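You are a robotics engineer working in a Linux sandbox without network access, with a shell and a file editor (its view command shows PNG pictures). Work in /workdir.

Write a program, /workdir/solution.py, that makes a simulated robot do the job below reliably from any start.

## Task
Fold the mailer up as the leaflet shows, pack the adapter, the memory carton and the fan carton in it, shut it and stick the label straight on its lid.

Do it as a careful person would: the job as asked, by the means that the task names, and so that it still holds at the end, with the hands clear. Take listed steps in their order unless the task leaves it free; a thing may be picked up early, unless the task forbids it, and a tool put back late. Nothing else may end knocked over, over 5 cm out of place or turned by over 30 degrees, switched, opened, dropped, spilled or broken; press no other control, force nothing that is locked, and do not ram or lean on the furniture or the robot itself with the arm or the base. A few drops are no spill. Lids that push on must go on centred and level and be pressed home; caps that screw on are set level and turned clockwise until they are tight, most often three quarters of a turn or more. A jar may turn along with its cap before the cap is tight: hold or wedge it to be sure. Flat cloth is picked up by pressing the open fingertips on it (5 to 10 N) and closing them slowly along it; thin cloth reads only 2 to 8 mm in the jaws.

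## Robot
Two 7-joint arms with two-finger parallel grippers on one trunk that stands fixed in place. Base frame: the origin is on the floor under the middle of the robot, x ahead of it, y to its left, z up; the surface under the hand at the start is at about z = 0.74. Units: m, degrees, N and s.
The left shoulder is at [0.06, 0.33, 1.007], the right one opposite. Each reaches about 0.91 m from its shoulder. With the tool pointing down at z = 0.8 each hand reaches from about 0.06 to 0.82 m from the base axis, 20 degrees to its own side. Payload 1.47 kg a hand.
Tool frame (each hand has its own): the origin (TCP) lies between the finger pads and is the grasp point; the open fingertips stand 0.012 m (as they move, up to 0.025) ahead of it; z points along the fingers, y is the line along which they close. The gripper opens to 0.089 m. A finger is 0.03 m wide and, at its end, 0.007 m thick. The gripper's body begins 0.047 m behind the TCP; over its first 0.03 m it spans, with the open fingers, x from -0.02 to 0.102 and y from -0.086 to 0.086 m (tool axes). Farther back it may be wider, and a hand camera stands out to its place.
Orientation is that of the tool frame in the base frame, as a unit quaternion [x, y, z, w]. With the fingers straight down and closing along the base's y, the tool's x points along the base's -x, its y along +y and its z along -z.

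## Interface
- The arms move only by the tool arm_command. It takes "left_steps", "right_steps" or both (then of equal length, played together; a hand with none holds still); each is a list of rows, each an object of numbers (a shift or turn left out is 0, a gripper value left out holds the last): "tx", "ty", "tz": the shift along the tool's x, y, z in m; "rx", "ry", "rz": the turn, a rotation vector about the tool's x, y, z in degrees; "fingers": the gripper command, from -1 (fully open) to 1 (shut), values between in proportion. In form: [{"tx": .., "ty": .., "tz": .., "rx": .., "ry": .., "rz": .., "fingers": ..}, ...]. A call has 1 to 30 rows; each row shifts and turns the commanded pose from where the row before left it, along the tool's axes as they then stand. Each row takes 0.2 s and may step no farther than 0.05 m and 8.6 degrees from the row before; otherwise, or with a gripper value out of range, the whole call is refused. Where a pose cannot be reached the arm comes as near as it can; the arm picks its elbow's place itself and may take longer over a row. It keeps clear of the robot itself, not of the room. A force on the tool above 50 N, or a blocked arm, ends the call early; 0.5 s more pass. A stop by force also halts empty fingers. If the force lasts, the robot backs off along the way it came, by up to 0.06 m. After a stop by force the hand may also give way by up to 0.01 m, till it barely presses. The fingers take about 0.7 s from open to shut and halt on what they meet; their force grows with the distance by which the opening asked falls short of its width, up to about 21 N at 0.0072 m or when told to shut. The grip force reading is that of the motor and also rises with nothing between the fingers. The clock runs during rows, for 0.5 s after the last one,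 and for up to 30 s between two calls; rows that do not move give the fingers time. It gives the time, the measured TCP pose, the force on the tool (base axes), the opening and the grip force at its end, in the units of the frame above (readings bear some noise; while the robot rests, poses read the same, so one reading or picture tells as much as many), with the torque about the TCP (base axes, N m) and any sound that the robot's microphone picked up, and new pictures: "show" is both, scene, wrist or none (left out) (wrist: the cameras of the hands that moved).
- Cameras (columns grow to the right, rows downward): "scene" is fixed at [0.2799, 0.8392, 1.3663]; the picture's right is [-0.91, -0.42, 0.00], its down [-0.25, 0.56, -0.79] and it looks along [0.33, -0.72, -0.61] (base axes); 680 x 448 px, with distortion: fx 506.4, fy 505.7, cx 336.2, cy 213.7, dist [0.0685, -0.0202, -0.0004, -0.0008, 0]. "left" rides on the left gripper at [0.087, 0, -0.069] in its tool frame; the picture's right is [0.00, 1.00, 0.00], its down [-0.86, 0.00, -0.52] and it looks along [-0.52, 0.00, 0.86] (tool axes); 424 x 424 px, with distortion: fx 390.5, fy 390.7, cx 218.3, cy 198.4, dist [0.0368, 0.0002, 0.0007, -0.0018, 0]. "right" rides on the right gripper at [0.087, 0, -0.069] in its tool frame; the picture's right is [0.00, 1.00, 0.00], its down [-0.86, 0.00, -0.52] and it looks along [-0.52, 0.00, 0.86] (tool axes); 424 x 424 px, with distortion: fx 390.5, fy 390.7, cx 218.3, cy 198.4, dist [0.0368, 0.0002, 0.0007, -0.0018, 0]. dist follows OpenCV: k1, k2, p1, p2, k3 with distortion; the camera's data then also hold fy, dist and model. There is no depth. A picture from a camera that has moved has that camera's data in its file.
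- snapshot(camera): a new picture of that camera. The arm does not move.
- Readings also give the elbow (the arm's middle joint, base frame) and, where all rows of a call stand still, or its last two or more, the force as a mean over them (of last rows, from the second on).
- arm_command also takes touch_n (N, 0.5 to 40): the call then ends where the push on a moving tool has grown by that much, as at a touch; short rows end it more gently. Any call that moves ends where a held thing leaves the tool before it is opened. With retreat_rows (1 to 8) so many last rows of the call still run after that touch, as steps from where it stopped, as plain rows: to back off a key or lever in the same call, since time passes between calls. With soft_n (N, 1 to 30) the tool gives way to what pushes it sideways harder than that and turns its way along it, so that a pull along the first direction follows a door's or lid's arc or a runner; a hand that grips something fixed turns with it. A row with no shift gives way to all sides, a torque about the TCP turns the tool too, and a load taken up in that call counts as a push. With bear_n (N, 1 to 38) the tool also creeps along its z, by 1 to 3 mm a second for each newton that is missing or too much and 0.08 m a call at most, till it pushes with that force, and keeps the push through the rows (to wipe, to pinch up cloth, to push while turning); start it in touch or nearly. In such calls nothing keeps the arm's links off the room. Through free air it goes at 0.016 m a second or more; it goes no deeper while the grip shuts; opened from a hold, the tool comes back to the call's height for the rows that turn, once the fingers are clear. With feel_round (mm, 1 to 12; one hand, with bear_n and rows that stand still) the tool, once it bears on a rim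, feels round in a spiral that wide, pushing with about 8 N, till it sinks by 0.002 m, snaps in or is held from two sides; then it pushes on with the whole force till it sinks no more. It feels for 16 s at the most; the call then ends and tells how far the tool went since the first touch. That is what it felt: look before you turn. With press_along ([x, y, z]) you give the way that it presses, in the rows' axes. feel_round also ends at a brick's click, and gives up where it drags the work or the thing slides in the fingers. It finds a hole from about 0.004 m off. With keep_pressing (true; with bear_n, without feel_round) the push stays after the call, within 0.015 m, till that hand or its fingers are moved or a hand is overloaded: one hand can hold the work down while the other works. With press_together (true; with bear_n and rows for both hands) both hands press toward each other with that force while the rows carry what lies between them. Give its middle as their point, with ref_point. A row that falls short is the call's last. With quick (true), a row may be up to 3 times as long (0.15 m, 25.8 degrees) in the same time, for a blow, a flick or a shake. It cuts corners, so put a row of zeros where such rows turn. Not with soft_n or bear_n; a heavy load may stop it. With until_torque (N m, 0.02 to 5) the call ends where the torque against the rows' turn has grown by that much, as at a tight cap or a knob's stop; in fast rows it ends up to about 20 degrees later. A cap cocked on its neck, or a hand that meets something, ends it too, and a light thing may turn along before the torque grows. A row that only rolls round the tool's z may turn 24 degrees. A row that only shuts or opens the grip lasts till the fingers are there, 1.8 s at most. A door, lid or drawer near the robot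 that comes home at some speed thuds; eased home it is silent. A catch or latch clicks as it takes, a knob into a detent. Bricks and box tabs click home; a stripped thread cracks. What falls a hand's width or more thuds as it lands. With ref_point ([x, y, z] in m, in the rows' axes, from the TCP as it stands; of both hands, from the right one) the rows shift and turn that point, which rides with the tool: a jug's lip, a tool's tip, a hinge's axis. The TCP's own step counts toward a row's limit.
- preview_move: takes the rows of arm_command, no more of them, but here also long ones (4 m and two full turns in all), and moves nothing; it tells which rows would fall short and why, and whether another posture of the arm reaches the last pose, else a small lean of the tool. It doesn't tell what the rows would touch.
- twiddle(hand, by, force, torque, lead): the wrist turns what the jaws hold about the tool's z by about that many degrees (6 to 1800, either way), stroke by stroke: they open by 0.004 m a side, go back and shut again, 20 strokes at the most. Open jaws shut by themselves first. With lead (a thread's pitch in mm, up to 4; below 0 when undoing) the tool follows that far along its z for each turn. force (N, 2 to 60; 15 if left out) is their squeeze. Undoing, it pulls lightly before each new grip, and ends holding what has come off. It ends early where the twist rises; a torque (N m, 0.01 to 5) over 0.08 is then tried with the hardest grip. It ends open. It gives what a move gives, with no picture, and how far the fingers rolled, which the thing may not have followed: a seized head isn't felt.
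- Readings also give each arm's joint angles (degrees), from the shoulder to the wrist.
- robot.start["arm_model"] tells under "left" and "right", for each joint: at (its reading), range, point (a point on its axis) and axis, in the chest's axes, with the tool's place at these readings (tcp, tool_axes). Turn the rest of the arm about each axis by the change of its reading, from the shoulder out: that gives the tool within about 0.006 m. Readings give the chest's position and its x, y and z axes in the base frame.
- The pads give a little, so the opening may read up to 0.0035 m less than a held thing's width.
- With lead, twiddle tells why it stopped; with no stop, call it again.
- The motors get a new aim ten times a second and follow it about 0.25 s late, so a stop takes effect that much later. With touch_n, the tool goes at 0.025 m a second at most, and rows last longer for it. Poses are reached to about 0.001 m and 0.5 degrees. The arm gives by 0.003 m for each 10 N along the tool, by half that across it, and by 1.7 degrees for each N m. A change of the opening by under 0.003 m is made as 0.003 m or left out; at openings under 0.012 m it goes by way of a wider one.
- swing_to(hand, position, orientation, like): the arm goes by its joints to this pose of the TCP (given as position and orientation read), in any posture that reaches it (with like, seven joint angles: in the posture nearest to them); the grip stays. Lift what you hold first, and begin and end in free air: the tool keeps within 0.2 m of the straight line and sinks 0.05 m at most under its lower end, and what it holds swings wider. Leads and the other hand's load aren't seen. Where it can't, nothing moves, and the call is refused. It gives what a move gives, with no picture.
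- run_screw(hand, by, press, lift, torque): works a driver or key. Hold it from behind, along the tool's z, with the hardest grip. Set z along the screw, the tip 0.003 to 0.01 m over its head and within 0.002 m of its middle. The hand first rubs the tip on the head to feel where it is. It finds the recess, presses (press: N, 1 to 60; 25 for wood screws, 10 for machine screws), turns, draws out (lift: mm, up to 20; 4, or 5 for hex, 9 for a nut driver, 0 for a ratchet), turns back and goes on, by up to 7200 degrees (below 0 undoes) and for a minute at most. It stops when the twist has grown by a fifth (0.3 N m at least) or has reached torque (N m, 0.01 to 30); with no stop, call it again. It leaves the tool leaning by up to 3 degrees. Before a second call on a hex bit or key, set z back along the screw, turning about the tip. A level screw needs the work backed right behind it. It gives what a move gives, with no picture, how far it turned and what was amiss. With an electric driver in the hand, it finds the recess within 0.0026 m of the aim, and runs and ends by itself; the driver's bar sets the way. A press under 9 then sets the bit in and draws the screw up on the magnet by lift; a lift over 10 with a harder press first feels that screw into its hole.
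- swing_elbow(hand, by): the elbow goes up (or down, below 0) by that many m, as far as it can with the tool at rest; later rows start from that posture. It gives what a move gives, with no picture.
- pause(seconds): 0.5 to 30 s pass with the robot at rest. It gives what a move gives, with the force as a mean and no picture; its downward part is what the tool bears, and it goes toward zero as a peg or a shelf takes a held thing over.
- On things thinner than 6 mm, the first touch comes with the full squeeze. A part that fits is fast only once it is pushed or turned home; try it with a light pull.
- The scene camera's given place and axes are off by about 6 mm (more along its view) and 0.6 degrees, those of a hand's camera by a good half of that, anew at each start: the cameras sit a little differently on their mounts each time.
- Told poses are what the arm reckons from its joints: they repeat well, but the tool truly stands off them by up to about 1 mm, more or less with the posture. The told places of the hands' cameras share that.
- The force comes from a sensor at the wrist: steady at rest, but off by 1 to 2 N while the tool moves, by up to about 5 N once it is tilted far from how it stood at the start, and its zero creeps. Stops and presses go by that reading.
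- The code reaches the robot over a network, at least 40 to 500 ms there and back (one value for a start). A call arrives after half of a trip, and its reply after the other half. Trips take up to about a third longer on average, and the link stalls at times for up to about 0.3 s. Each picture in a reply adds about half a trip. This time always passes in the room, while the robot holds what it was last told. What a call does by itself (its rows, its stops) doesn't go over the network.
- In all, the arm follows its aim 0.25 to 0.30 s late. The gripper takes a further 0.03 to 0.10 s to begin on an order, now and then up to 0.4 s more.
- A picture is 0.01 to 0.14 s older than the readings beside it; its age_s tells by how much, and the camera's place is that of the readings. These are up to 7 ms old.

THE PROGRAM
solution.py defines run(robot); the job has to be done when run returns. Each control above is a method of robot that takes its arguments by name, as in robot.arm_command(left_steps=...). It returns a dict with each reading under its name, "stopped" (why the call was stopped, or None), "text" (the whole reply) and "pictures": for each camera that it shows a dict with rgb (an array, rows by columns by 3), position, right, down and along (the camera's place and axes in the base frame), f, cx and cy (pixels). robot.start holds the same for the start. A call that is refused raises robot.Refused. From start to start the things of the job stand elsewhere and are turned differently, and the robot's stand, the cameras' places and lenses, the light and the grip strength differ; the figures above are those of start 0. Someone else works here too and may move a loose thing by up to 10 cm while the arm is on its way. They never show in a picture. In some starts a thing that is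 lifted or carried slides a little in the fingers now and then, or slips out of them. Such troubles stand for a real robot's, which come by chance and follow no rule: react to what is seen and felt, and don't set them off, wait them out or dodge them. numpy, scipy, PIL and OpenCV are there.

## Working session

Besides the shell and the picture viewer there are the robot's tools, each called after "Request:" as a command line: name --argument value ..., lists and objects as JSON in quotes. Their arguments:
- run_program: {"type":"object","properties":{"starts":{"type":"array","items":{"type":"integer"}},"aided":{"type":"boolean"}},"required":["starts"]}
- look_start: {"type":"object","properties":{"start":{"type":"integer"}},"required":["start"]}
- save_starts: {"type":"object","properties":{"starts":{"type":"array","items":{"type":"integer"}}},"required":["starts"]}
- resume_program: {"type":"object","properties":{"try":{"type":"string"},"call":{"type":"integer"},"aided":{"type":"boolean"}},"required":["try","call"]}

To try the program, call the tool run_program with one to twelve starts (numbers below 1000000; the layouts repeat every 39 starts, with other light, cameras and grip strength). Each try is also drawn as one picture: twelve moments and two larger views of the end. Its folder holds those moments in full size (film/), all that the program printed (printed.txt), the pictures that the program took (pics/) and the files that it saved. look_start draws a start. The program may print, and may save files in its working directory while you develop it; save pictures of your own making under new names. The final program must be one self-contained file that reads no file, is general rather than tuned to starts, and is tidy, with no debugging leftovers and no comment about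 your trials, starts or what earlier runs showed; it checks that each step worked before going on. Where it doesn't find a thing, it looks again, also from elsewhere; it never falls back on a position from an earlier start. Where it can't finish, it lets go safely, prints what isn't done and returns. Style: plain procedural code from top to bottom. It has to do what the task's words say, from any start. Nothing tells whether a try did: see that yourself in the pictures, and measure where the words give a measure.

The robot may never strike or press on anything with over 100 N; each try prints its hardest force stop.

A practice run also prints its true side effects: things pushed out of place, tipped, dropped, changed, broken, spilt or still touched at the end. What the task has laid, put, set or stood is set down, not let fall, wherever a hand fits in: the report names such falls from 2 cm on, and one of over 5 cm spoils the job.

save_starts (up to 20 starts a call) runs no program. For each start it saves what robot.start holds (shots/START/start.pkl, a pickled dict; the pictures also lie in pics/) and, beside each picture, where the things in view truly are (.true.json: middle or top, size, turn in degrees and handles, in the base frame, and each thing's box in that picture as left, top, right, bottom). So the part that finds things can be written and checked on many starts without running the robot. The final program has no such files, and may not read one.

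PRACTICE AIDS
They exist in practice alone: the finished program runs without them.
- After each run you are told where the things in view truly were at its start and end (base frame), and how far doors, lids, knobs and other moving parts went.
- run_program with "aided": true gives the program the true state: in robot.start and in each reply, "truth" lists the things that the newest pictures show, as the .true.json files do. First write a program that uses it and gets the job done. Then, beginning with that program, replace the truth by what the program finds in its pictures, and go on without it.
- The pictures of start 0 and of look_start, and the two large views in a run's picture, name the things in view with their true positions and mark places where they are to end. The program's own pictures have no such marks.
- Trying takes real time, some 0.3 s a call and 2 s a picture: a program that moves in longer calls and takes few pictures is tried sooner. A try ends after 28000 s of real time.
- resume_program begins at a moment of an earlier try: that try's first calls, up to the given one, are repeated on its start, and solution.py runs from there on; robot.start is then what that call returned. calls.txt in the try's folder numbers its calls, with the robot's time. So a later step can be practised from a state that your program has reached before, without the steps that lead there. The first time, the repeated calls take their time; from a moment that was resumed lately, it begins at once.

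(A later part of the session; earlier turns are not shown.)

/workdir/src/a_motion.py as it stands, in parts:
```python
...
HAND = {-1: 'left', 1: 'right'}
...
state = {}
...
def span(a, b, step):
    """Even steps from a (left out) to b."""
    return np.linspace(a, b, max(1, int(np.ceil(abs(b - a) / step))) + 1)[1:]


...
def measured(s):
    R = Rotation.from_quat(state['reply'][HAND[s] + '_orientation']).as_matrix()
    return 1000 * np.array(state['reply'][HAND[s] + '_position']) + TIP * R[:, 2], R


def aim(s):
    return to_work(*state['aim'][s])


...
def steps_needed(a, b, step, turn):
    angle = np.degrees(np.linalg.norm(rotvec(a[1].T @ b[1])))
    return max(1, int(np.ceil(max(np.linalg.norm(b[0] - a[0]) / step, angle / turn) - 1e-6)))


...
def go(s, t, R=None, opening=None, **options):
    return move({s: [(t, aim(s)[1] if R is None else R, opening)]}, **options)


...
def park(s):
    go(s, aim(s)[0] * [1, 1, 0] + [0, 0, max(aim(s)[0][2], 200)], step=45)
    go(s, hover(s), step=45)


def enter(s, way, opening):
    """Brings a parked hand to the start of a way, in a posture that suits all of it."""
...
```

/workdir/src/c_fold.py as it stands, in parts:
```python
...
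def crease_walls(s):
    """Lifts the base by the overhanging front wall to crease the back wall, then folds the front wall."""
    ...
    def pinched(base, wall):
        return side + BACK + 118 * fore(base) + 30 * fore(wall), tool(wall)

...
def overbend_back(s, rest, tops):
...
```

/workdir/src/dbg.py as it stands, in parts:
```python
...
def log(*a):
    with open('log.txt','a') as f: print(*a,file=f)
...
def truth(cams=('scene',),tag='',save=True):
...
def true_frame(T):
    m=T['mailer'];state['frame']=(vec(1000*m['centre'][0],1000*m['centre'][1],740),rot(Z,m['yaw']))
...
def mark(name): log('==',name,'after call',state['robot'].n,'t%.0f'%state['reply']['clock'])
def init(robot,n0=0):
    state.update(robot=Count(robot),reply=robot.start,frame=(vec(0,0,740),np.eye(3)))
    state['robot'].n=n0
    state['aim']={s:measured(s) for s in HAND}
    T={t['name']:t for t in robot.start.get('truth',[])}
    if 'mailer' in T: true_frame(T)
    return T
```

```bash
cd /workdir; ls; ls src tools; cat src/a_motion.py; cat src/dbg.py; cat src/c_fold.py; cat mk lg; cat r1.py
```

```text
kin.py
lg
lib0.py
lib1.py
mk
pics
r1.py
runs
shots
solution.py
src
start0
tools
v
src:
a_motion.py
c_fold.py
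dbg.py

tools:
arms.py
geo.py
grip.py
ik.pkl
mont.py
rect.py
s2.py
sheet.py
summ.py
topv.py
zero.py
import cv2
import numpy as np
from scipy.spatial.transform import Rotation

X, Y, Z = np.eye(3)
HAND = {-1: 'left', 1: 'right'}
TIP = 24.2                                  # shut fingertips ahead of the TCP, mm
LINKS = np.array([[0, 0, 0], [0, 0, 293], [52.5, 0, 0], [-77.5, 0, 342.5], [0, 0, 0], [-76, 0, 97], [0, 0, 149.8 + TIP]])
LOW = np.radians([-175, -116, -175, -3, -175, -95, -175])
HIGH = np.radians([175, 118, 175, 181, 175, 178, 175])

state = {}


class Trouble(Exception):
    """A step did not work."""


def vec(*a):
    return np.array(a, float)


def unit(v):
    return np.asarray(v, float) / np.linalg.norm(v)


def cos(a):
    return np.cos(np.radians(a))


def sin(a):
    return np.sin(np.radians(a))


def rot(axis, degrees):
    return cv2.Rodrigues(unit(axis) * np.radians(degrees))[0]


def rotvec(R):
    return Rotation.from_matrix(R).as_rotvec()


def ori(z, x):
    """Tool axes with the fingers along z and the camera as near x as can be."""
    z = unit(z)
    x = unit(x - z * np.dot(x, z))
    return np.stack([x, np.cross(z, x), z], 1)


def span(a, b, step):
    """Even steps from a (left out) to b."""
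    return np.linspace(a, b, max(1, int(np.ceil(abs(b - a) / step))) + 1)[1:]


def shortening(width):
    """How far the fingertips stand behind their shut place at this opening."""
    return 54.26 - np.sqrt(55 ** 2 - (width / 2 - 9) ** 2)


def to_base(t, R):
    origin, axes = state['frame']
    return origin + axes @ t, axes @ R


def to_work(p, R):
    origin, axes = state['frame']
    return (p - origin) @ axes, axes.T @ R


def measured(s):
    R = Rotation.from_quat(state['reply'][HAND[s] + '_orientation']).as_matrix()
    return 1000 * np.array(state['reply'][HAND[s] + '_position']) + TIP * R[:, 2], R


def aim(s):
    return to_work(*state['aim'][s])


def tip(s):
    return to_work(*measured(s))[0]


def force(s):
    return np.array(state['reply'][HAND[s] + '_contact_force']) @ state['frame'][1]


def width(s):
    return 1000 * state['reply'][HAND[s] + '_width']


def joints(s):
    return np.radians(state['reply'][HAND[s] + '_joint angles'])


def forward(s, q):
    """Fingertip place, tool axes, Jacobian and joint places of an arm."""
    R, p, places, axes = np.eye(3), vec(60, -330 * s, 1007), [], []
    for j in range(7):
        places.append(p)
        c, n = np.cos(q[j]), np.sin(q[j])
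        if j % 2:
            axes.append(R[:, 1])
            R = R @ np.array([[c, 0, n], [0, 1, 0], [-n, 0, c]])
        else:
            axes.append(s * R[:, 2])
            R = R @ np.array([[c, -s * n, 0], [s * n, c, 0], [0, 0, 1]])
        p = p + R @ LINKS[j]
    places, axes = np.array(places), np.array(axes)
    return p, R * [-1, -1, 1], np.vstack([np.cross(axes, p - places).T, 300 * axes.T]), places


def inverse(s, p1, R1, q, tries=40):
    for _ in range(tries):
        p, R, J, _ = forward(s, q)
        e = np.r_[p1 - p, 300 * cv2.Rodrigues(R1 @ R.T)[0].ravel()]
        if e @ e < 1:
            return q
        d = J.T @ np.linalg.solve(J @ J.T + (10 + 0.3 * e @ e) * np.eye(6), e)
        q = np.clip(q + d * min(1, 0.4 / abs(d).max()), LOW + 0.05, HIGH - 0.05)
    return None


def between(a, b, k):
    return a[0] + (b[0] - a[0]) * k, a[1] @ cv2.Rodrigues(rotvec(a[1].T @ b[1]) * k)[0]


def steps_needed(a, b, step, turn):
    angle = np.degrees(np.linalg.norm(rotvec(a[1].T @ b[1])))
    return max(1, int(np.ceil(max(np.linalg.norm(b[0] - a[0]) / step, angle / turn) - 1e-6)))


def awkwardness(s, q):
    """Grows near joint limits, with a low elbow, a stretched or folded arm and a flipped wrist."""
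    places = forward(s, q)[3]
    near = np.maximum(0, 0.6 - np.minimum(q - LOW, HIGH - q)) / 0.3
    return (near @ near + (max(0, 0.95 - q[3]) / 0.2) ** 2 + (1300 - places[3][2]) / 60
            + 2 * (q[5] < 0) + abs(q[2]) / 3 + max(0, 900 - places[5][2]) / 40)


def posture_for(s, way):
    """The joint angles at the first pose from which the arm follows the whole way best."""
    way = [to_base(*w[:2]) for w in way]
    dense = [between(a, b, k) for a, b in zip(way, way[1:]) for k in span(0, 1, 1 / steps_needed(a, b, 90, 20))]
    bearing = s * np.degrees(np.arctan2(way[0][0][1] + 330 * s, way[0][0][0] - 60))
    best = (np.inf, None)
    for swivel, wrist, pitch in ((0, 0, 70), (-35, 0, 70), (35, 0, 70), (0, 70, 50), (0, -70, 50), (0, 120, -40), (0, -120, -40)):
        for roll in (-90, 90):
            q = first = inverse(s, *way[0], np.radians([bearing - swivel, 15, swivel, 110, wrist, pitch, roll]))
            worst = np.inf if q is None else awkwardness(s, q)
            for pose in dense:
                if worst >= best[0]:
                    break
                q = inverse(s, *pose, q, 12)
                worst = np.inf if q is None else max(worst, awkwardness(s, q))
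            if worst < best[0]:
                best = (worst, first)
    return best


def row(a, b, opening):
    shift = a[1].T @ (b[0] - a[0] - TIP * (b[1][:, 2] - a[1][:, 2])) / 1000
    out = dict(zip(('tx', 'ty', 'tz', 'rx', 'ry', 'rz'), map(float, np.r_[shift, np.degrees(rotvec(a[1].T @ b[1]))])))
    if opening is not None:
        out['fingers'] = float(np.clip(1 - opening / 44.45, -1, 1))
    return out


def move(ways, step=35, turn=7, **options):
    """Takes the hands through their ways, lists of (tip, axes[, opening]) in the work frame. Returns why it stopped."""
    poses = {s: [state['aim'][s]] for s in ways}
    rows = {s: [] for s in ways}
    for i in range(len(next(iter(ways.values())))):
        ends = {s: (poses[s][-1], to_base(*way[i][:2])) for s, way in ways.items()}
        for k in span(0, 1, 1 / max(steps_needed(*e, step, turn) for e in ends.values())):
            for s, way in ways.items():
                poses[s].append(between(*ends[s], k))
                rows[s].append(row(poses[s][-2], poses[s][-1], way[i][2] if len(way[i]) > 2 else None))
    for i in range(0, len(rows[s]), 30):
        reply = state['reply'] = state['robot'].arm_command(**{HAND[s] + '_steps': rows[s][i:i + 30] for s in ways}, **options)
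        short = 'short' in reply['text']
        for s in ways:
            state['aim'][s] = measured(s) if reply['stopped'] or short else poses[s][min(i + 30, len(rows[s]))]
        trace(ways)
        if short:
            raise Trouble('an arm fell short of its aim')
        if reply['stopped']:
            return reply['stopped']
    return None


def path(s, way, **options):
    return move({s: way}, **options)


def go(s, t, R=None, opening=None, **options):
    return move({s: [(t, aim(s)[1] if R is None else R, opening)]}, **options)


def grip(s, opening):
    state['reply'] = state['robot'].arm_command(**{HAND[s] + '_steps': [{'fingers': float(np.clip(1 - opening / 44.45, -1, 1))}]})
    trace([s])
    return width(s)


def swing(s, t, R, q):
    p, R = to_base(t, R)
    state['reply'] = state['robot'].swing_to(hand=HAND[s], position=((p - TIP * R[:, 2]) / 1000).tolist(),
                                             orientation=Rotation.from_matrix(R).as_quat().tolist(), like=np.degrees(q).tolist())
    state['aim'][s] = (p, R)


def hover(s):
    return vec(230 * s, -40, 300)


def park(s):
    go(s, aim(s)[0] * [1, 1, 0] + [0, 0, max(aim(s)[0][2], 200)], step=45)
    go(s, hover(s), step=45)


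def enter(s, way, opening):
    """Brings a parked hand to the start of a way, in a posture that suits all of it."""
    cost, q = posture_for(s, [(hover(s), way[0][1])] + way)
    if q is None:
        raise Trouble('out of reach')
    log('enter', s, 'cost %.1f' % cost, np.degrees(q))
    swing(s, hover(s), way[0][1], q)
    go(s, way[0][0], opening=opening, step=45)


def pin(s, t, R, opening, push):
    """Presses the card at t down with the fingertips and keeps pressing."""
    z = R[:, 2]
    t = t + z * shortening(opening)
    enter(s, [(t - 70 * z, R), (t, R)], opening)
    go(s, t + 8 * Z)
    if not go(s, t - 15 * Z, touch_n=4):
        raise Trouble('felt no card under the fingers')
    state['reply'] = state['robot'].arm_command(**{HAND[s] + '_steps': [{}] * 6}, bear_n=push, keep_pressing=True,
                                                press_along=(-Z @ R).tolist())
    trace([s])
    state['aim'][s] = measured(s)


def withdraw(s, distance=70):
    t, R = aim(s)
    for _ in range(3):
        if not go(s, t - distance * R[:, 2]):
            return


np.set_printoptions(precision=1, suppress=True, linewidth=200)
DBG={'n':0,'v':0,'ang':{}}
def log(*a):
    with open('log.txt','a') as f: print(*a,file=f)
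def trace(ways):
    r=state['reply']
    for s in ways:
        e=tip(s)-aim(s)[0];f=force(s)
        if DBG['v'] or abs(f).max()>6 or abs(e).max()>4 or r.get('sound'):
            log(HAND[s][0],tip(s).round(),*(('e',e) if abs(e).max()>1.5 else ()),'F',f,'w%.1f'%width(s),r.get('sound') or '')
    if r['stopped'] and 'changed by as much' not in r['stopped']: log('   STOP',r['stopped'][:200])
    if 'short' in r['text']: log('   SHORT',[l for l in r['text'].split('\n') if 'short' in l],[np.degrees(joints(s)) for s in ways])
def truth(cams=('scene',),tag='',save=True):
    T={}
    for cam in cams:
        r=state['robot'].snapshot(camera=cam)
        for t in r.get('truth',[]): T[t['name']]=t
        if save:
            DBG['n']+=1;cv2.imwrite(f"s{DBG['n']:02d}_{tag}.png",r['pictures'][cam]['rgb'][...,::-1])
    o=[]
    for n,t in T.items():
        if 'now' in t:
            DBG['ang'][n[7:]]=t['now']
            if abs(t['now'])>=1.5:o.append(''.join(w[0] for w in n.split()[1:]).upper()+'=%.0f'%t['now'])
    m=T.get('mailer')
    log('  #',DBG['n'],tag,' '.join(sorted(o)),*((to_work(1000*np.array(m['centre']),np.eye(3))[0].round(),m['yaw'],m['tilt']) if m else ()),'t%.0f'%state['reply']['clock'])
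    return T
def true_frame(T):
    m=T['mailer'];state['frame']=(vec(1000*m['centre'][0],1000*m['centre'][1],740),rot(Z,m['yaw']))
class Count:
    def __init__(me,r): me.r=r;me.n=0;me.start=r.start;me.Refused=r.Refused if hasattr(r,'Refused') else Exception
    def __getattr__(me,k):
        def f(**kw):
            out=getattr(me.r,k)(**kw);me.n+=1;return out
        return f
def mark(name): log('==',name,'after call',state['robot'].n,'t%.0f'%state['reply']['clock'])
def init(robot,n0=0):
    state.update(robot=Count(robot),reply=robot.start,frame=(vec(0,0,740),np.eye(3)))
    state['robot'].n=n0
    state['aim']={s:measured(s) for s in HAND}
    T={t['name']:t for t in robot.start.get('truth',[])}
    if 'mailer' in T: true_frame(T)
    return T


FRONT, BACK = vec(0, -59, 1.5), vec(0, 59, 1.5)


def fore(angle):
    """Direction of a panel that is hinged at its back and raised by this angle."""
    return vec(0, -cos(angle), sin(angle))


def aft(angle):
    """Direction of a panel that is hinged at its front and raised by this angle."""
    return vec(0, cos(angle), sin(angle))


def crease_walls(s):
    """Lifts the base by the overhanging front wall to crease the back wall, then folds the front wall."""
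    side = vec(45 * s, 0, 0)

    def tool(angle):
        return ori(-fore(angle) - 0.3 * s * X, -s * X)

    def under(angle):
        edge = side + BACK + 180.5 * fore(angle)
        return edge - fore(55) * (12 + angle / 3 + shortening(50)) + 25 * fore(145), tool(55)

    def pinched(base, wall):
        return side + BACK + 118 * fore(base) + 30 * fore(wall), tool(wall)

    start = under(-0.5)[0]
    lead_in = [(start + [0, -20, 120], tool(55)), (start + [0, -20, 0], tool(55)), (start, tool(55))]
    lift = [under(a) for a in span(0, 46, 3)]
    over = [pinched(a, a) for a in span(55, 95, 5)]
    down = [pinched(a, max(a, 55)) for a in span(95, 0, 5)]
    fold = [pinched(0, a) for a in np.r_[span(55, 130, 5), span(130, 69, 7)]]
    pin(-s, vec(-20 * s, 90, 8), ori(vec(0.5 * s, -0.27, -1), Y), 0, 25)
    enter(s, lead_in + lift[::5] + over + fold[::4], 50)
    path(s, lead_in[1:] + lift, step=20)
    go(s, *pinched(55, 55))
    grip(s, 0)
    path(s, over)
    truth(tag='over')
    withdraw(-s)
    park(-s)
    path(s, down + fold)
    grip(s, 40)
    withdraw(s)
    park(s)


def overbend_back(s, rest, tops):
    R = ori(-Z, Y)

    def at(angle):
        if angle <= 90:
            return vec(125 * s, 14, -22) + BACK + 158 * aft(angle), R
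        x, r = np.interp(angle, [90, 115, 135], [125, 90, 55]), np.interp(angle, [90, 125, 145], [136, 110, 46])
        return vec(x * s, 14, 0) + BACK + r * aft(angle) + 1.5 * aft(angle - 90), R

    behind = at(rest)[0] + [0, 20, 0]
    lead_in = [(behind + [70 * s, -20, 20], R), (behind + [60 * s, 0, 0], R), (behind, R)]
    pin(-s, vec(-156 * s, 0, 3), ori(vec(s * sin(22), 0, -cos(22)), -s * X), 80, 25)
    enter(s, lead_in + [at(a) for a in (60, 90, 130, 165)], 0)
    path(s, lead_in[1:])
    DBG['v']=1
    a0=rest-5
    for a1 in (60,90,130):
        path(s, [at(a) for a in span(a0,a1,4)], step=15);truth(tag=str(a1));a0=a1
    for top in tops:
        path(s, [at(a) for a in span(130,top,4)], step=15);truth(tag=str(top))
        path(s, [at(a) for a in span(top,65,6)], step=25);truth(tag='rest',save=False)
        if top!=tops[-1]: path(s, [at(a) for a in span(65,130,6)], step=25)
    DBG['v']=0
    go(s, aim(s)[0] + [100 * s, 0, 0])
    park(s)
#!/bin/bash
# usage: ./mk run_file
cd /workdir; cat src/a_motion.py src/dbg.py $(ls src/[b-y]_*.py) $1 > solution.py; python3 -c "import ast;ast.parse(open('solution.py').read())"
#!/bin/bash
d=$(ls -d /workdir/runs/* | tail -${2:-1} | head -1); cat $d/log.txt | tr -s ' ' | sed 's/\. / /g;s/\.\]/]/g;s/\[ /[/g' | cut -c1-260 | tail -${1:-60}
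def run(robot):
    import pickle
    init(robot);rng=np.random.default_rng(1);D=[]
    for h in HAND: park(h)
    go(-1,vec(-420,-40,300))
    s=1
    r=robot.preview_move(right_steps=[dict(tx=.05,tz=.1),dict(rx=20.)]);log({k:v for k,v in r.items() if k!='pictures'})
    for ep in range(10):
        way=[]
        yaw=rng.uniform(-60,100)
        for i in range(5):
            z=vec(rng.uniform(-.7,.2),rng.uniform(-.4,.8),-1);way.append((vec(rng.uniform(0,250),rng.uniform(-110,100),rng.uniform(50,200)),ori(z,rot(Z,yaw+rng.uniform(-30,30))@Y)))
        try:
            enter(s,way,0);E=[(state['aim'][s],joints(s))];D.append(E)
            for a,b in zip(way,way[1:]):
                for k in (.5,1):
                    path(s,[between(a,b,k)]);E.append((state['aim'][s],joints(s)))
        except Trouble as e: log(e)
        try: park(s)
        except Trouble as e: log(e)
    pickle.dump(D,open('ik.pkl','wb'))
```

View /workdir/start0/pics/000_scene.png

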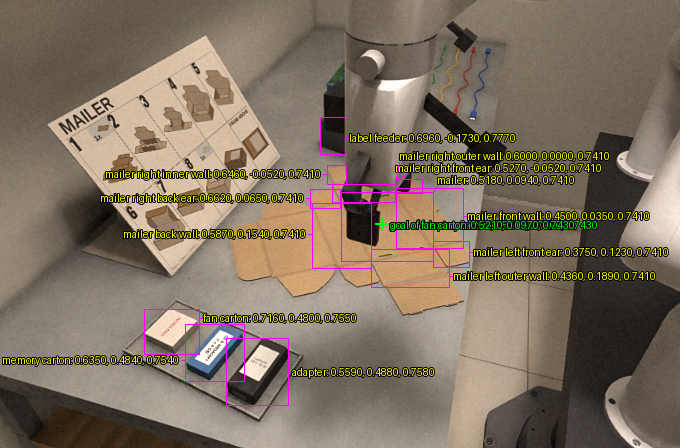

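```bash
cd /workdir; ls v runs | head -80; ls runs/024*; cat runs/024*/log.txt | tail -30; cat tools/sheet.py; cat tools/arms.py; cat tools/rect.py
```

```text
runs:
003_start9
004_start6
005_start35
006_start35
007_start35
008_start35
009_start35
010_start35
011_start35
012_start35
013_start35
014_start35
015_start6
016_start6
017_start6
018_start6
019_start6
020_start6
021_start6
022_start6
023_start6
024_start6
025_start6

v:
a.png
b.png
m0.png
m12.png
m18.png
m24.png
m30.png
m36.png
m6.png
calls.txt
film
film.png
log.txt
pics
printed.txt
s01_over.png
solution.py
enter -1 cost 0.8 [ -9.  -22.1 -15.8 123.6  16.1  97.6 -16.6]
l [-19.  92.   6.] e [ 0.3  1.1 -1.8] F [-3.1 -6.5 24.1] w0.0 
enter 1 cost 2.9 [ 73.6 -44.8 -35.6 147.8 -43.   37.1 -40. ]
  # 1 over BW=91 FW=5 [ 2. 64. 60.] -79.0 91 t29
l [-50. 106.  55.] e [  0.1  -1.9 -11.9] F [ 0.2 -0.1  0.1] w0.0 
l [-50. 107. 188.] e [  0.4  -0.6 -11.8] F [ 0.  -0.5 -0.1] w0.0 
l [-228.  -40.  291.] e [ 1.7  0.4 -8.6] F [ 0.1 -0.3  0.1] w0.0 
r [ 46. -48.  32.] e [1.  0.7 2.5] F [0.  0.  7.9] w2.9 
r [ 47. -47.  31.] F [-2.5  2.4  6.3] w2.9 
   SHORT ['right hand out of reach, approached as far as the arm can: row 2 (row 2: joint 6 at its end (1 is at the shoulder); short by 0.005 m and 5.0 degrees)'] [array([  47.7,   83. ,  -44.7,   27.1, -110.9,  -95.1,  110.7])]
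TROUBLE an arm fell short of its aim
import sys,glob,cv2,numpy as np,os
d=sys.argv[1] if len(sys.argv)>1 and sys.argv[1]!='-' else sorted(glob.glob('runs/*'))[-1]
fs=sorted(glob.glob(d+'/s[0-9]*.png'))
if len(sys.argv)>2: fs=fs[eval('slice('+sys.argv[2]+')')]
cols=int(sys.argv[3]) if len(sys.argv)>3 else 3
ims=[]
for f in fs:
    im=cv2.imread(f);im=cv2.resize(im,None,fx=380/im.shape[0],fy=380/im.shape[0],interpolation=cv2.INTER_AREA)
    im=(255*(im/255.)**.8).astype(np.uint8)
    cv2.putText(im,os.path.basename(f)[:-4],(5,20),0,.6,(0,255,255),2);ims.append(im)
W=max(i.shape[1] for i in ims);ims=[np.pad(i,((0,0),(0,W-i.shape[1]),(0,0))) for i in ims]
while len(ims)%cols: ims.append(ims[0]*0)
cv2.imwrite('v/a.png',np.vstack([np.hstack(ims[i:i+cols]) for i in range(0,len(ims),cols)]))
import numpy as np
def chain(G,s,q):
    p,R,J,P=G['forward'](s,q)
    pts={'el':P[3],'fore':P[5],'w7':P[6],'flange':p-R[:,2]*174,'body':p-R[:,2]*85,'tip':p}
    ax5=J[3:,4]/300*s
    segs={'upper':(P[0],P[3]),'fore':(P[3],P[5]-ax5*200),'fore2':(P[5]-ax5*200,P[5]),'l6':(P[5],P[6]-R[:,2]*97),'w':(P[6]-R[:,2]*97,P[6]),'hand':(P[6],p-R[:,2]*85),'fing':(p-R[:,2]*85,p),'cam':(p-R[:,2]*110,p-R[:,2]*110+R[:,0]*90)}
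    return {k:np.linspace(a,b,12) for k,(a,b) in segs.items()}
def dists(G,qL,qR,n=4):
    A=chain(G,-1,qL);B=chain(G,1,qR)
    return sorted((round(float(np.linalg.norm(a[:,None]-b[None],axis=2).min())),ka,kb) for ka,a in A.items() for kb,b in B.items())[:n]
import pickle,numpy as np,cv2
def project(pic,P):
    d=P-pic['position']; x=d@pic['right'];y=d@pic['down'];z=d@pic['along']
    x=x/z;y=y/z;k1,k2,p1,p2,k3=pic['dist'];r=x*x+y*y;g=1+k1*r+k2*r*r+k3*r**3
    return np.stack([pic['f']*(x*g+2*p1*x*y+p2*(r+2*x*x))+pic['cx'],pic['fy']*(y*g+p1*(r+2*y*y)+2*p2*x*y)+pic['cy']],-1)
if __name__=='__main__':
    c=np.array([0.421,0.153,0.743]);y=np.radians(-80.2)
    R=np.array([[np.cos(y),-np.sin(y),0],[np.sin(y),np.cos(y),0],[0,0,1]])
    k=3
    X,Y=np.meshgrid(np.arange(-250*k,250*k)/k,np.arange(310*k,-140*k,-1)/k)
    P=c+np.stack([X,Y,0*X],-1)/1000@R.T
    out=np.zeros(X.shape+(3,),np.uint8);best=np.full(X.shape,1e9)
    for i in range(4):
        pic=pickle.load(open(f'runs/004_start6/top{i}.pkl','rb'))
        uv=project(pic,P).astype(np.float32)
        im=cv2.remap(pic['rgb'][...,::-1],uv[...,0],uv[...,1],cv2.INTER_CUBIC)
        d=np.hypot(uv[...,0]-212,uv[...,1]-170); d[(uv[...,1]>275)&(abs(uv[...,0]-215)>140)]=1e9;d[(uv<1).any(-1)|(uv>422).any(-1)]=1e9
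        m=d<best;out[m]=im[m];best[m]=d[m]
    o2=out.copy()
    for x in range(-250,250,10): cv2.line(o2,((x+250)*k,0),((x+250)*k,2000),(255,0,0) if x%50 else (0,0,255),1)
    for y in range(-140,310,10): cv2.line(o2,(0,(310-y)*k),(2000,(310-y)*k),(255,0,0) if y%50 else (0,0,255),1)
    out=cv2.addWeighted(out,.8,o2,.2,0)
    for x in range(-250,250,50): cv2.putText(out,str(x),((x+250)*k,15),0,.5,(255,255,255))
    for y in range(-100,310,50): cv2.putText(out,str(y),(0,(310-y)*k),0,.5,(255,255,255))
    cv2.imwrite('v/a.png',out)
```

```bash
cd /workdir; python3 - <<'E'
import re
s=open('src/a_motion.py').read()
s=s.replace("""            + 2 * (q[5] < 0) + abs(q[2]) / 3 + max(0, 900 - places[5][2]) / 40)""","""            + 2 * (q[5] < 0) + (max(0, 0.45 - abs(q[5])) / 0.2) ** 2 + abs(q[2]) / 3 + max(0, 900 - places[5][2]) / 40)""")
s=s.replace("steps_needed(a, b, 90, 20))]","steps_needed(a, b, 30, 6))]")
s=s.replace("""    t, R = aim(s)
    for _ in range(3):
        if not go(s, t - distance * R[:, 2]):
            return
""","""    t, R = aim(s)
    for _ in range(3):
        if not go(s, t - distance * R[:, 2]):
            break
    state['aim'][s] = measured(s)
""")
open('src/a_motion.py','w').write(s)
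s=open('src/c_fold.py').read()
s=s.replace("enter(s, lead_in + lift[::5] + over + fold[::4], 50)","enter(s, lead_in + lift + over + down + fold, 50)")
s=s.replace("pinched(a, max(a, 55))","pinched(a, max(a, 70))").replace("span(55, 130, 5)","span(70, 130, 5)")
open('src/c_fold.py','w').write(s)
E
cat > r1.py <<'E'
def run(robot):
    init(robot)
    try:
        for h in HAND: park(h)
        crease_walls(1)
        T=truth(tag='walls');true_frame(T);mark('walls')
        overbend_back(-1,43,(150,158,166))
        T=truth(tag='back');mark('back')
    except Trouble as e: log('TROUBLE',e)
E
./mk r1.py
```

```text
(no output)
```

Request:
run_program --starts '[6]' --aided true

```text
start 6: the program ran to its end; ended at 102 s after 58 calls; force stops 0; side effects: post box right roll is still touched; post box right inner is still touched; picture: runs/026_start6/film.png
truly, at the start (base frame, m): mailer middle [0.421, 0.153, 0.741], turned -80.0 degrees; adapter middle [0.408, 0.443, 0.758], turned 98.0 degrees; mailer inside top [0.425, 0.154, 0.743], turned -80.0 degrees; memory carton middle [0.483, 0.454, 0.754], turned 98.0 degrees; fan carton middle [0.564, 0.465, 0.755], turned 98.0 degrees; label middle [0.695, -0.173, 0.815], turned -103.0 degrees; mailer right outer wall middle [0.442, 0.03, 0.741], turned to -0.0 degrees (shut 90.0, open 0.0); mailer right wall top middle [0.448, -0.005, 0.741], turned to 0.0 degrees (shut 90.0, open 0.0); mailer right inner wall middle [0.453, -0.038, 0.741], turned to 0.0 degrees (shut 90.0, open 0.0); mailer right back ear middle [0.528, 0.054, 0.741], turned to 0.0 degrees (shut 90.0, open 0.0); mailer right front ear middle [0.352, 0.023, 0.741], turned to -0.0 degrees (shut 90.0, open 0.0);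 mailer back wall middle [0.51, 0.168, 0.741], turned to -0.0 degrees (shut 90.0, open 0.0); mailer right lid wing middle [0.616, 0.08, 0.741], turned to 0.0 degrees (shut 90.0, open 0.0); mailer front wall middle [0.332, 0.138, 0.741], turned to -0.0 degrees (shut 90.0, open 0.0); mailer lid middle [0.597, 0.183, 0.741], turned to -0.0 degrees (shut 90.0, open 0.0); grey work tray middle [0.489, 0.454, 0.744], turned 98.0 degrees
truly, at the end (base frame, m): mailer middle [0.437, 0.148, 0.742], turned -85.0 degrees; adapter middle [0.408, 0.443, 0.758], turned 98.0 degrees; mailer inside top [0.441, 0.149, 0.743], turned -85.0 degrees; memory carton middle [0.483, 0.454, 0.754], turned 98.0 degrees; fan carton middle [0.564, 0.465, 0.755], turned 98.0 degrees; label middle [0.695, -0.173, 0.815], turned -103.0 degrees; mailer right wall top middle [0.451, -0.011, 0.741], turned to -0.4 degrees (shut 90.0, open 0.0); mailer right outer wall middle [0.448, 0.024, 0.742], turned to -0.0 degrees (shut 90.0, open 0.0); mailer right inner wall middle [0.454, -0.045, 0.741], turned to 0.4 degrees (shut 90.0, open 0.0); mailer right front ear middle [0.372, 0.026, 0.767], turned to 0.5 degrees (shut 90.0, open 0.0); mailer right back ear middle [0.527, 0.04, 0.763], turned to 1.3 degrees (shut 90.0, open 0.0); mailer front wall middle [0.36, 0.142, 0.767], turned to 55.9 degrees (shut 90.0, open 0.0); mailer back wall middle [0.518, 0.156, 0.764], turned to 43.9 degrees (shut 90.0, open 0.0); mailer lid middle [0.554, 0.159, 0.841], turned to 32.9 degrees (shut 90.0, open 0.0); mailer tuck flap middle [0.573, 0.161, 0.924], turned to -0.7 degrees (shut 90.0, open 0.0); mailer left outer wall middle [0.425, 0.273, 0.742], turned to 0.6 degrees (shut 90.0, open 0.0)
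truly, parts that move: mailer right outer wall turns from 90 (shut) to 0 (open) degrees: -0 at the start, -0.3 to 0.3 on the way, -0 at the end; mailer right wall top turns from 90 (shut) to 0 (open) degrees: 0 at the start, -0.5 to 0 on the way, -0.4 at the end; mailer right inner wall turns from 90 (shut) to 0 (open) degrees: 0 at the start, 0 to 0.5 on the way, 0.4 at the end; mailer right back ear turns from 90 (shut) to 0 (open) degrees: 0 at the start, 0 to 1.3 on the way, 1.3 at the end; mailer right front ear turns from 90 (shut) to 0 (open) degrees: -0 at the start, -0 to 0.5 on the way, 0.5 at the end; mailer back wall turns from 90 (shut) to 0 (open) degrees: -0 at the start, -0 to 91.4 on the way, 43.9 at the end; mailer right lid wing turns from 90 (shut) to 0 (open) degrees: 0 at the start, 0 to 0.7 on the way, 0.7 at the end; mailer front wall turns from 90 (shut) to 0 (open) degrees: -0 at the start, -0 to 125.1 on the way, 55.9 at the end
```

```bash
cd /workdir; ./lg; python3 tools/sheet.py - 0,9,1 3
```

```text
enter -1 cost 0.8 [-9 -22.1 -15.8 123.6 16.1 97.6 -16.6]
l [-20 92 6] e [0.4 0.7 -1.8] F [-4 -8.7 25 ] w0.0 
enter 1 cost 5.1 [56.4 -39.1 -21.5 149.7 -23.4 30.2 -54.2]
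 # 1 over BW=91 FW=5 [2 64 60] -79.0 91 t29
l [-51 106 54] e [0.1 -1.8 -12.5] F [-0.2 0.3 0 ] w0.0 
 # 2 walls [2 -0 1] -80.0 0 t48
== walls after call 26 t48
enter 1 cost 0.8 [30.3 -14 -6.8 119.3 21 70.5 97.3]
r [151 2 -2] e [-1 1.5 -2.7] F [0.5 -6 24.9] w84.7 
enter -1 cost 0.7 [-3.1 -38.3 -3.6 134.2 -2.2 84.1 4.4]
l [-126 153 117] F [0.3 0 0 ] w0.0 
 # 3 60 LLW=3 [0 0 2] -80.0 0 t66
l [-126 74 138] F [-0.7 1.1 0.9] w0.0 
 # 4 90 L=3 LLW=27 TF=-2 [0 0 2] -80.0 0 t68
l [-64 14 75] F [-0 -0.1 0 ] w0.0 
 # 5 130 FW=56 LLW=40 [6 15 2] -85.0 0 t71
l [-55 35 26] F [0.2 -0 0.4] w0.0 
 # 6 150 BW=44 [6 15 2] -85.0 0 t73
l [-124 140 123] F [0.2 -0.2 0.1] w0.0 
 # 6 rest L=33 LLW=40 [6 15 2] -85.0 0 t78
l [-63 14 75] F [0.3 -0.1 0.2] w0.0 
l [-55 31 20] F [0.5 0.1 0.2] w0.0 
 # 7 158 BW=44 FW=56 [6 15 2] -85.0 0 t83
l [-125 140 122] F [0.4 -0.2 0.4] w0.0 
 # 7 rest L=33 LLW=40 [6 15 2] -85.0 0 t87
l [-63 14 75] F [0.1 -0.1 0.5] w0.0 
l [-55 29 14] F [0.4 -0.2 0.3] w0.0 
 # 8 166 BW=44 [6 15 2] -85.0 0 t93
l [-125 140 122] F [0.4 0 0.1] w0.0 
 # 8 rest L=33 LLW=40 [6 15 2] -85.0 0 t97
 # 9 back BW=44 FW=56 L=33 [6 15 2] -85.0 0 t102
== back after call 58 t102
```

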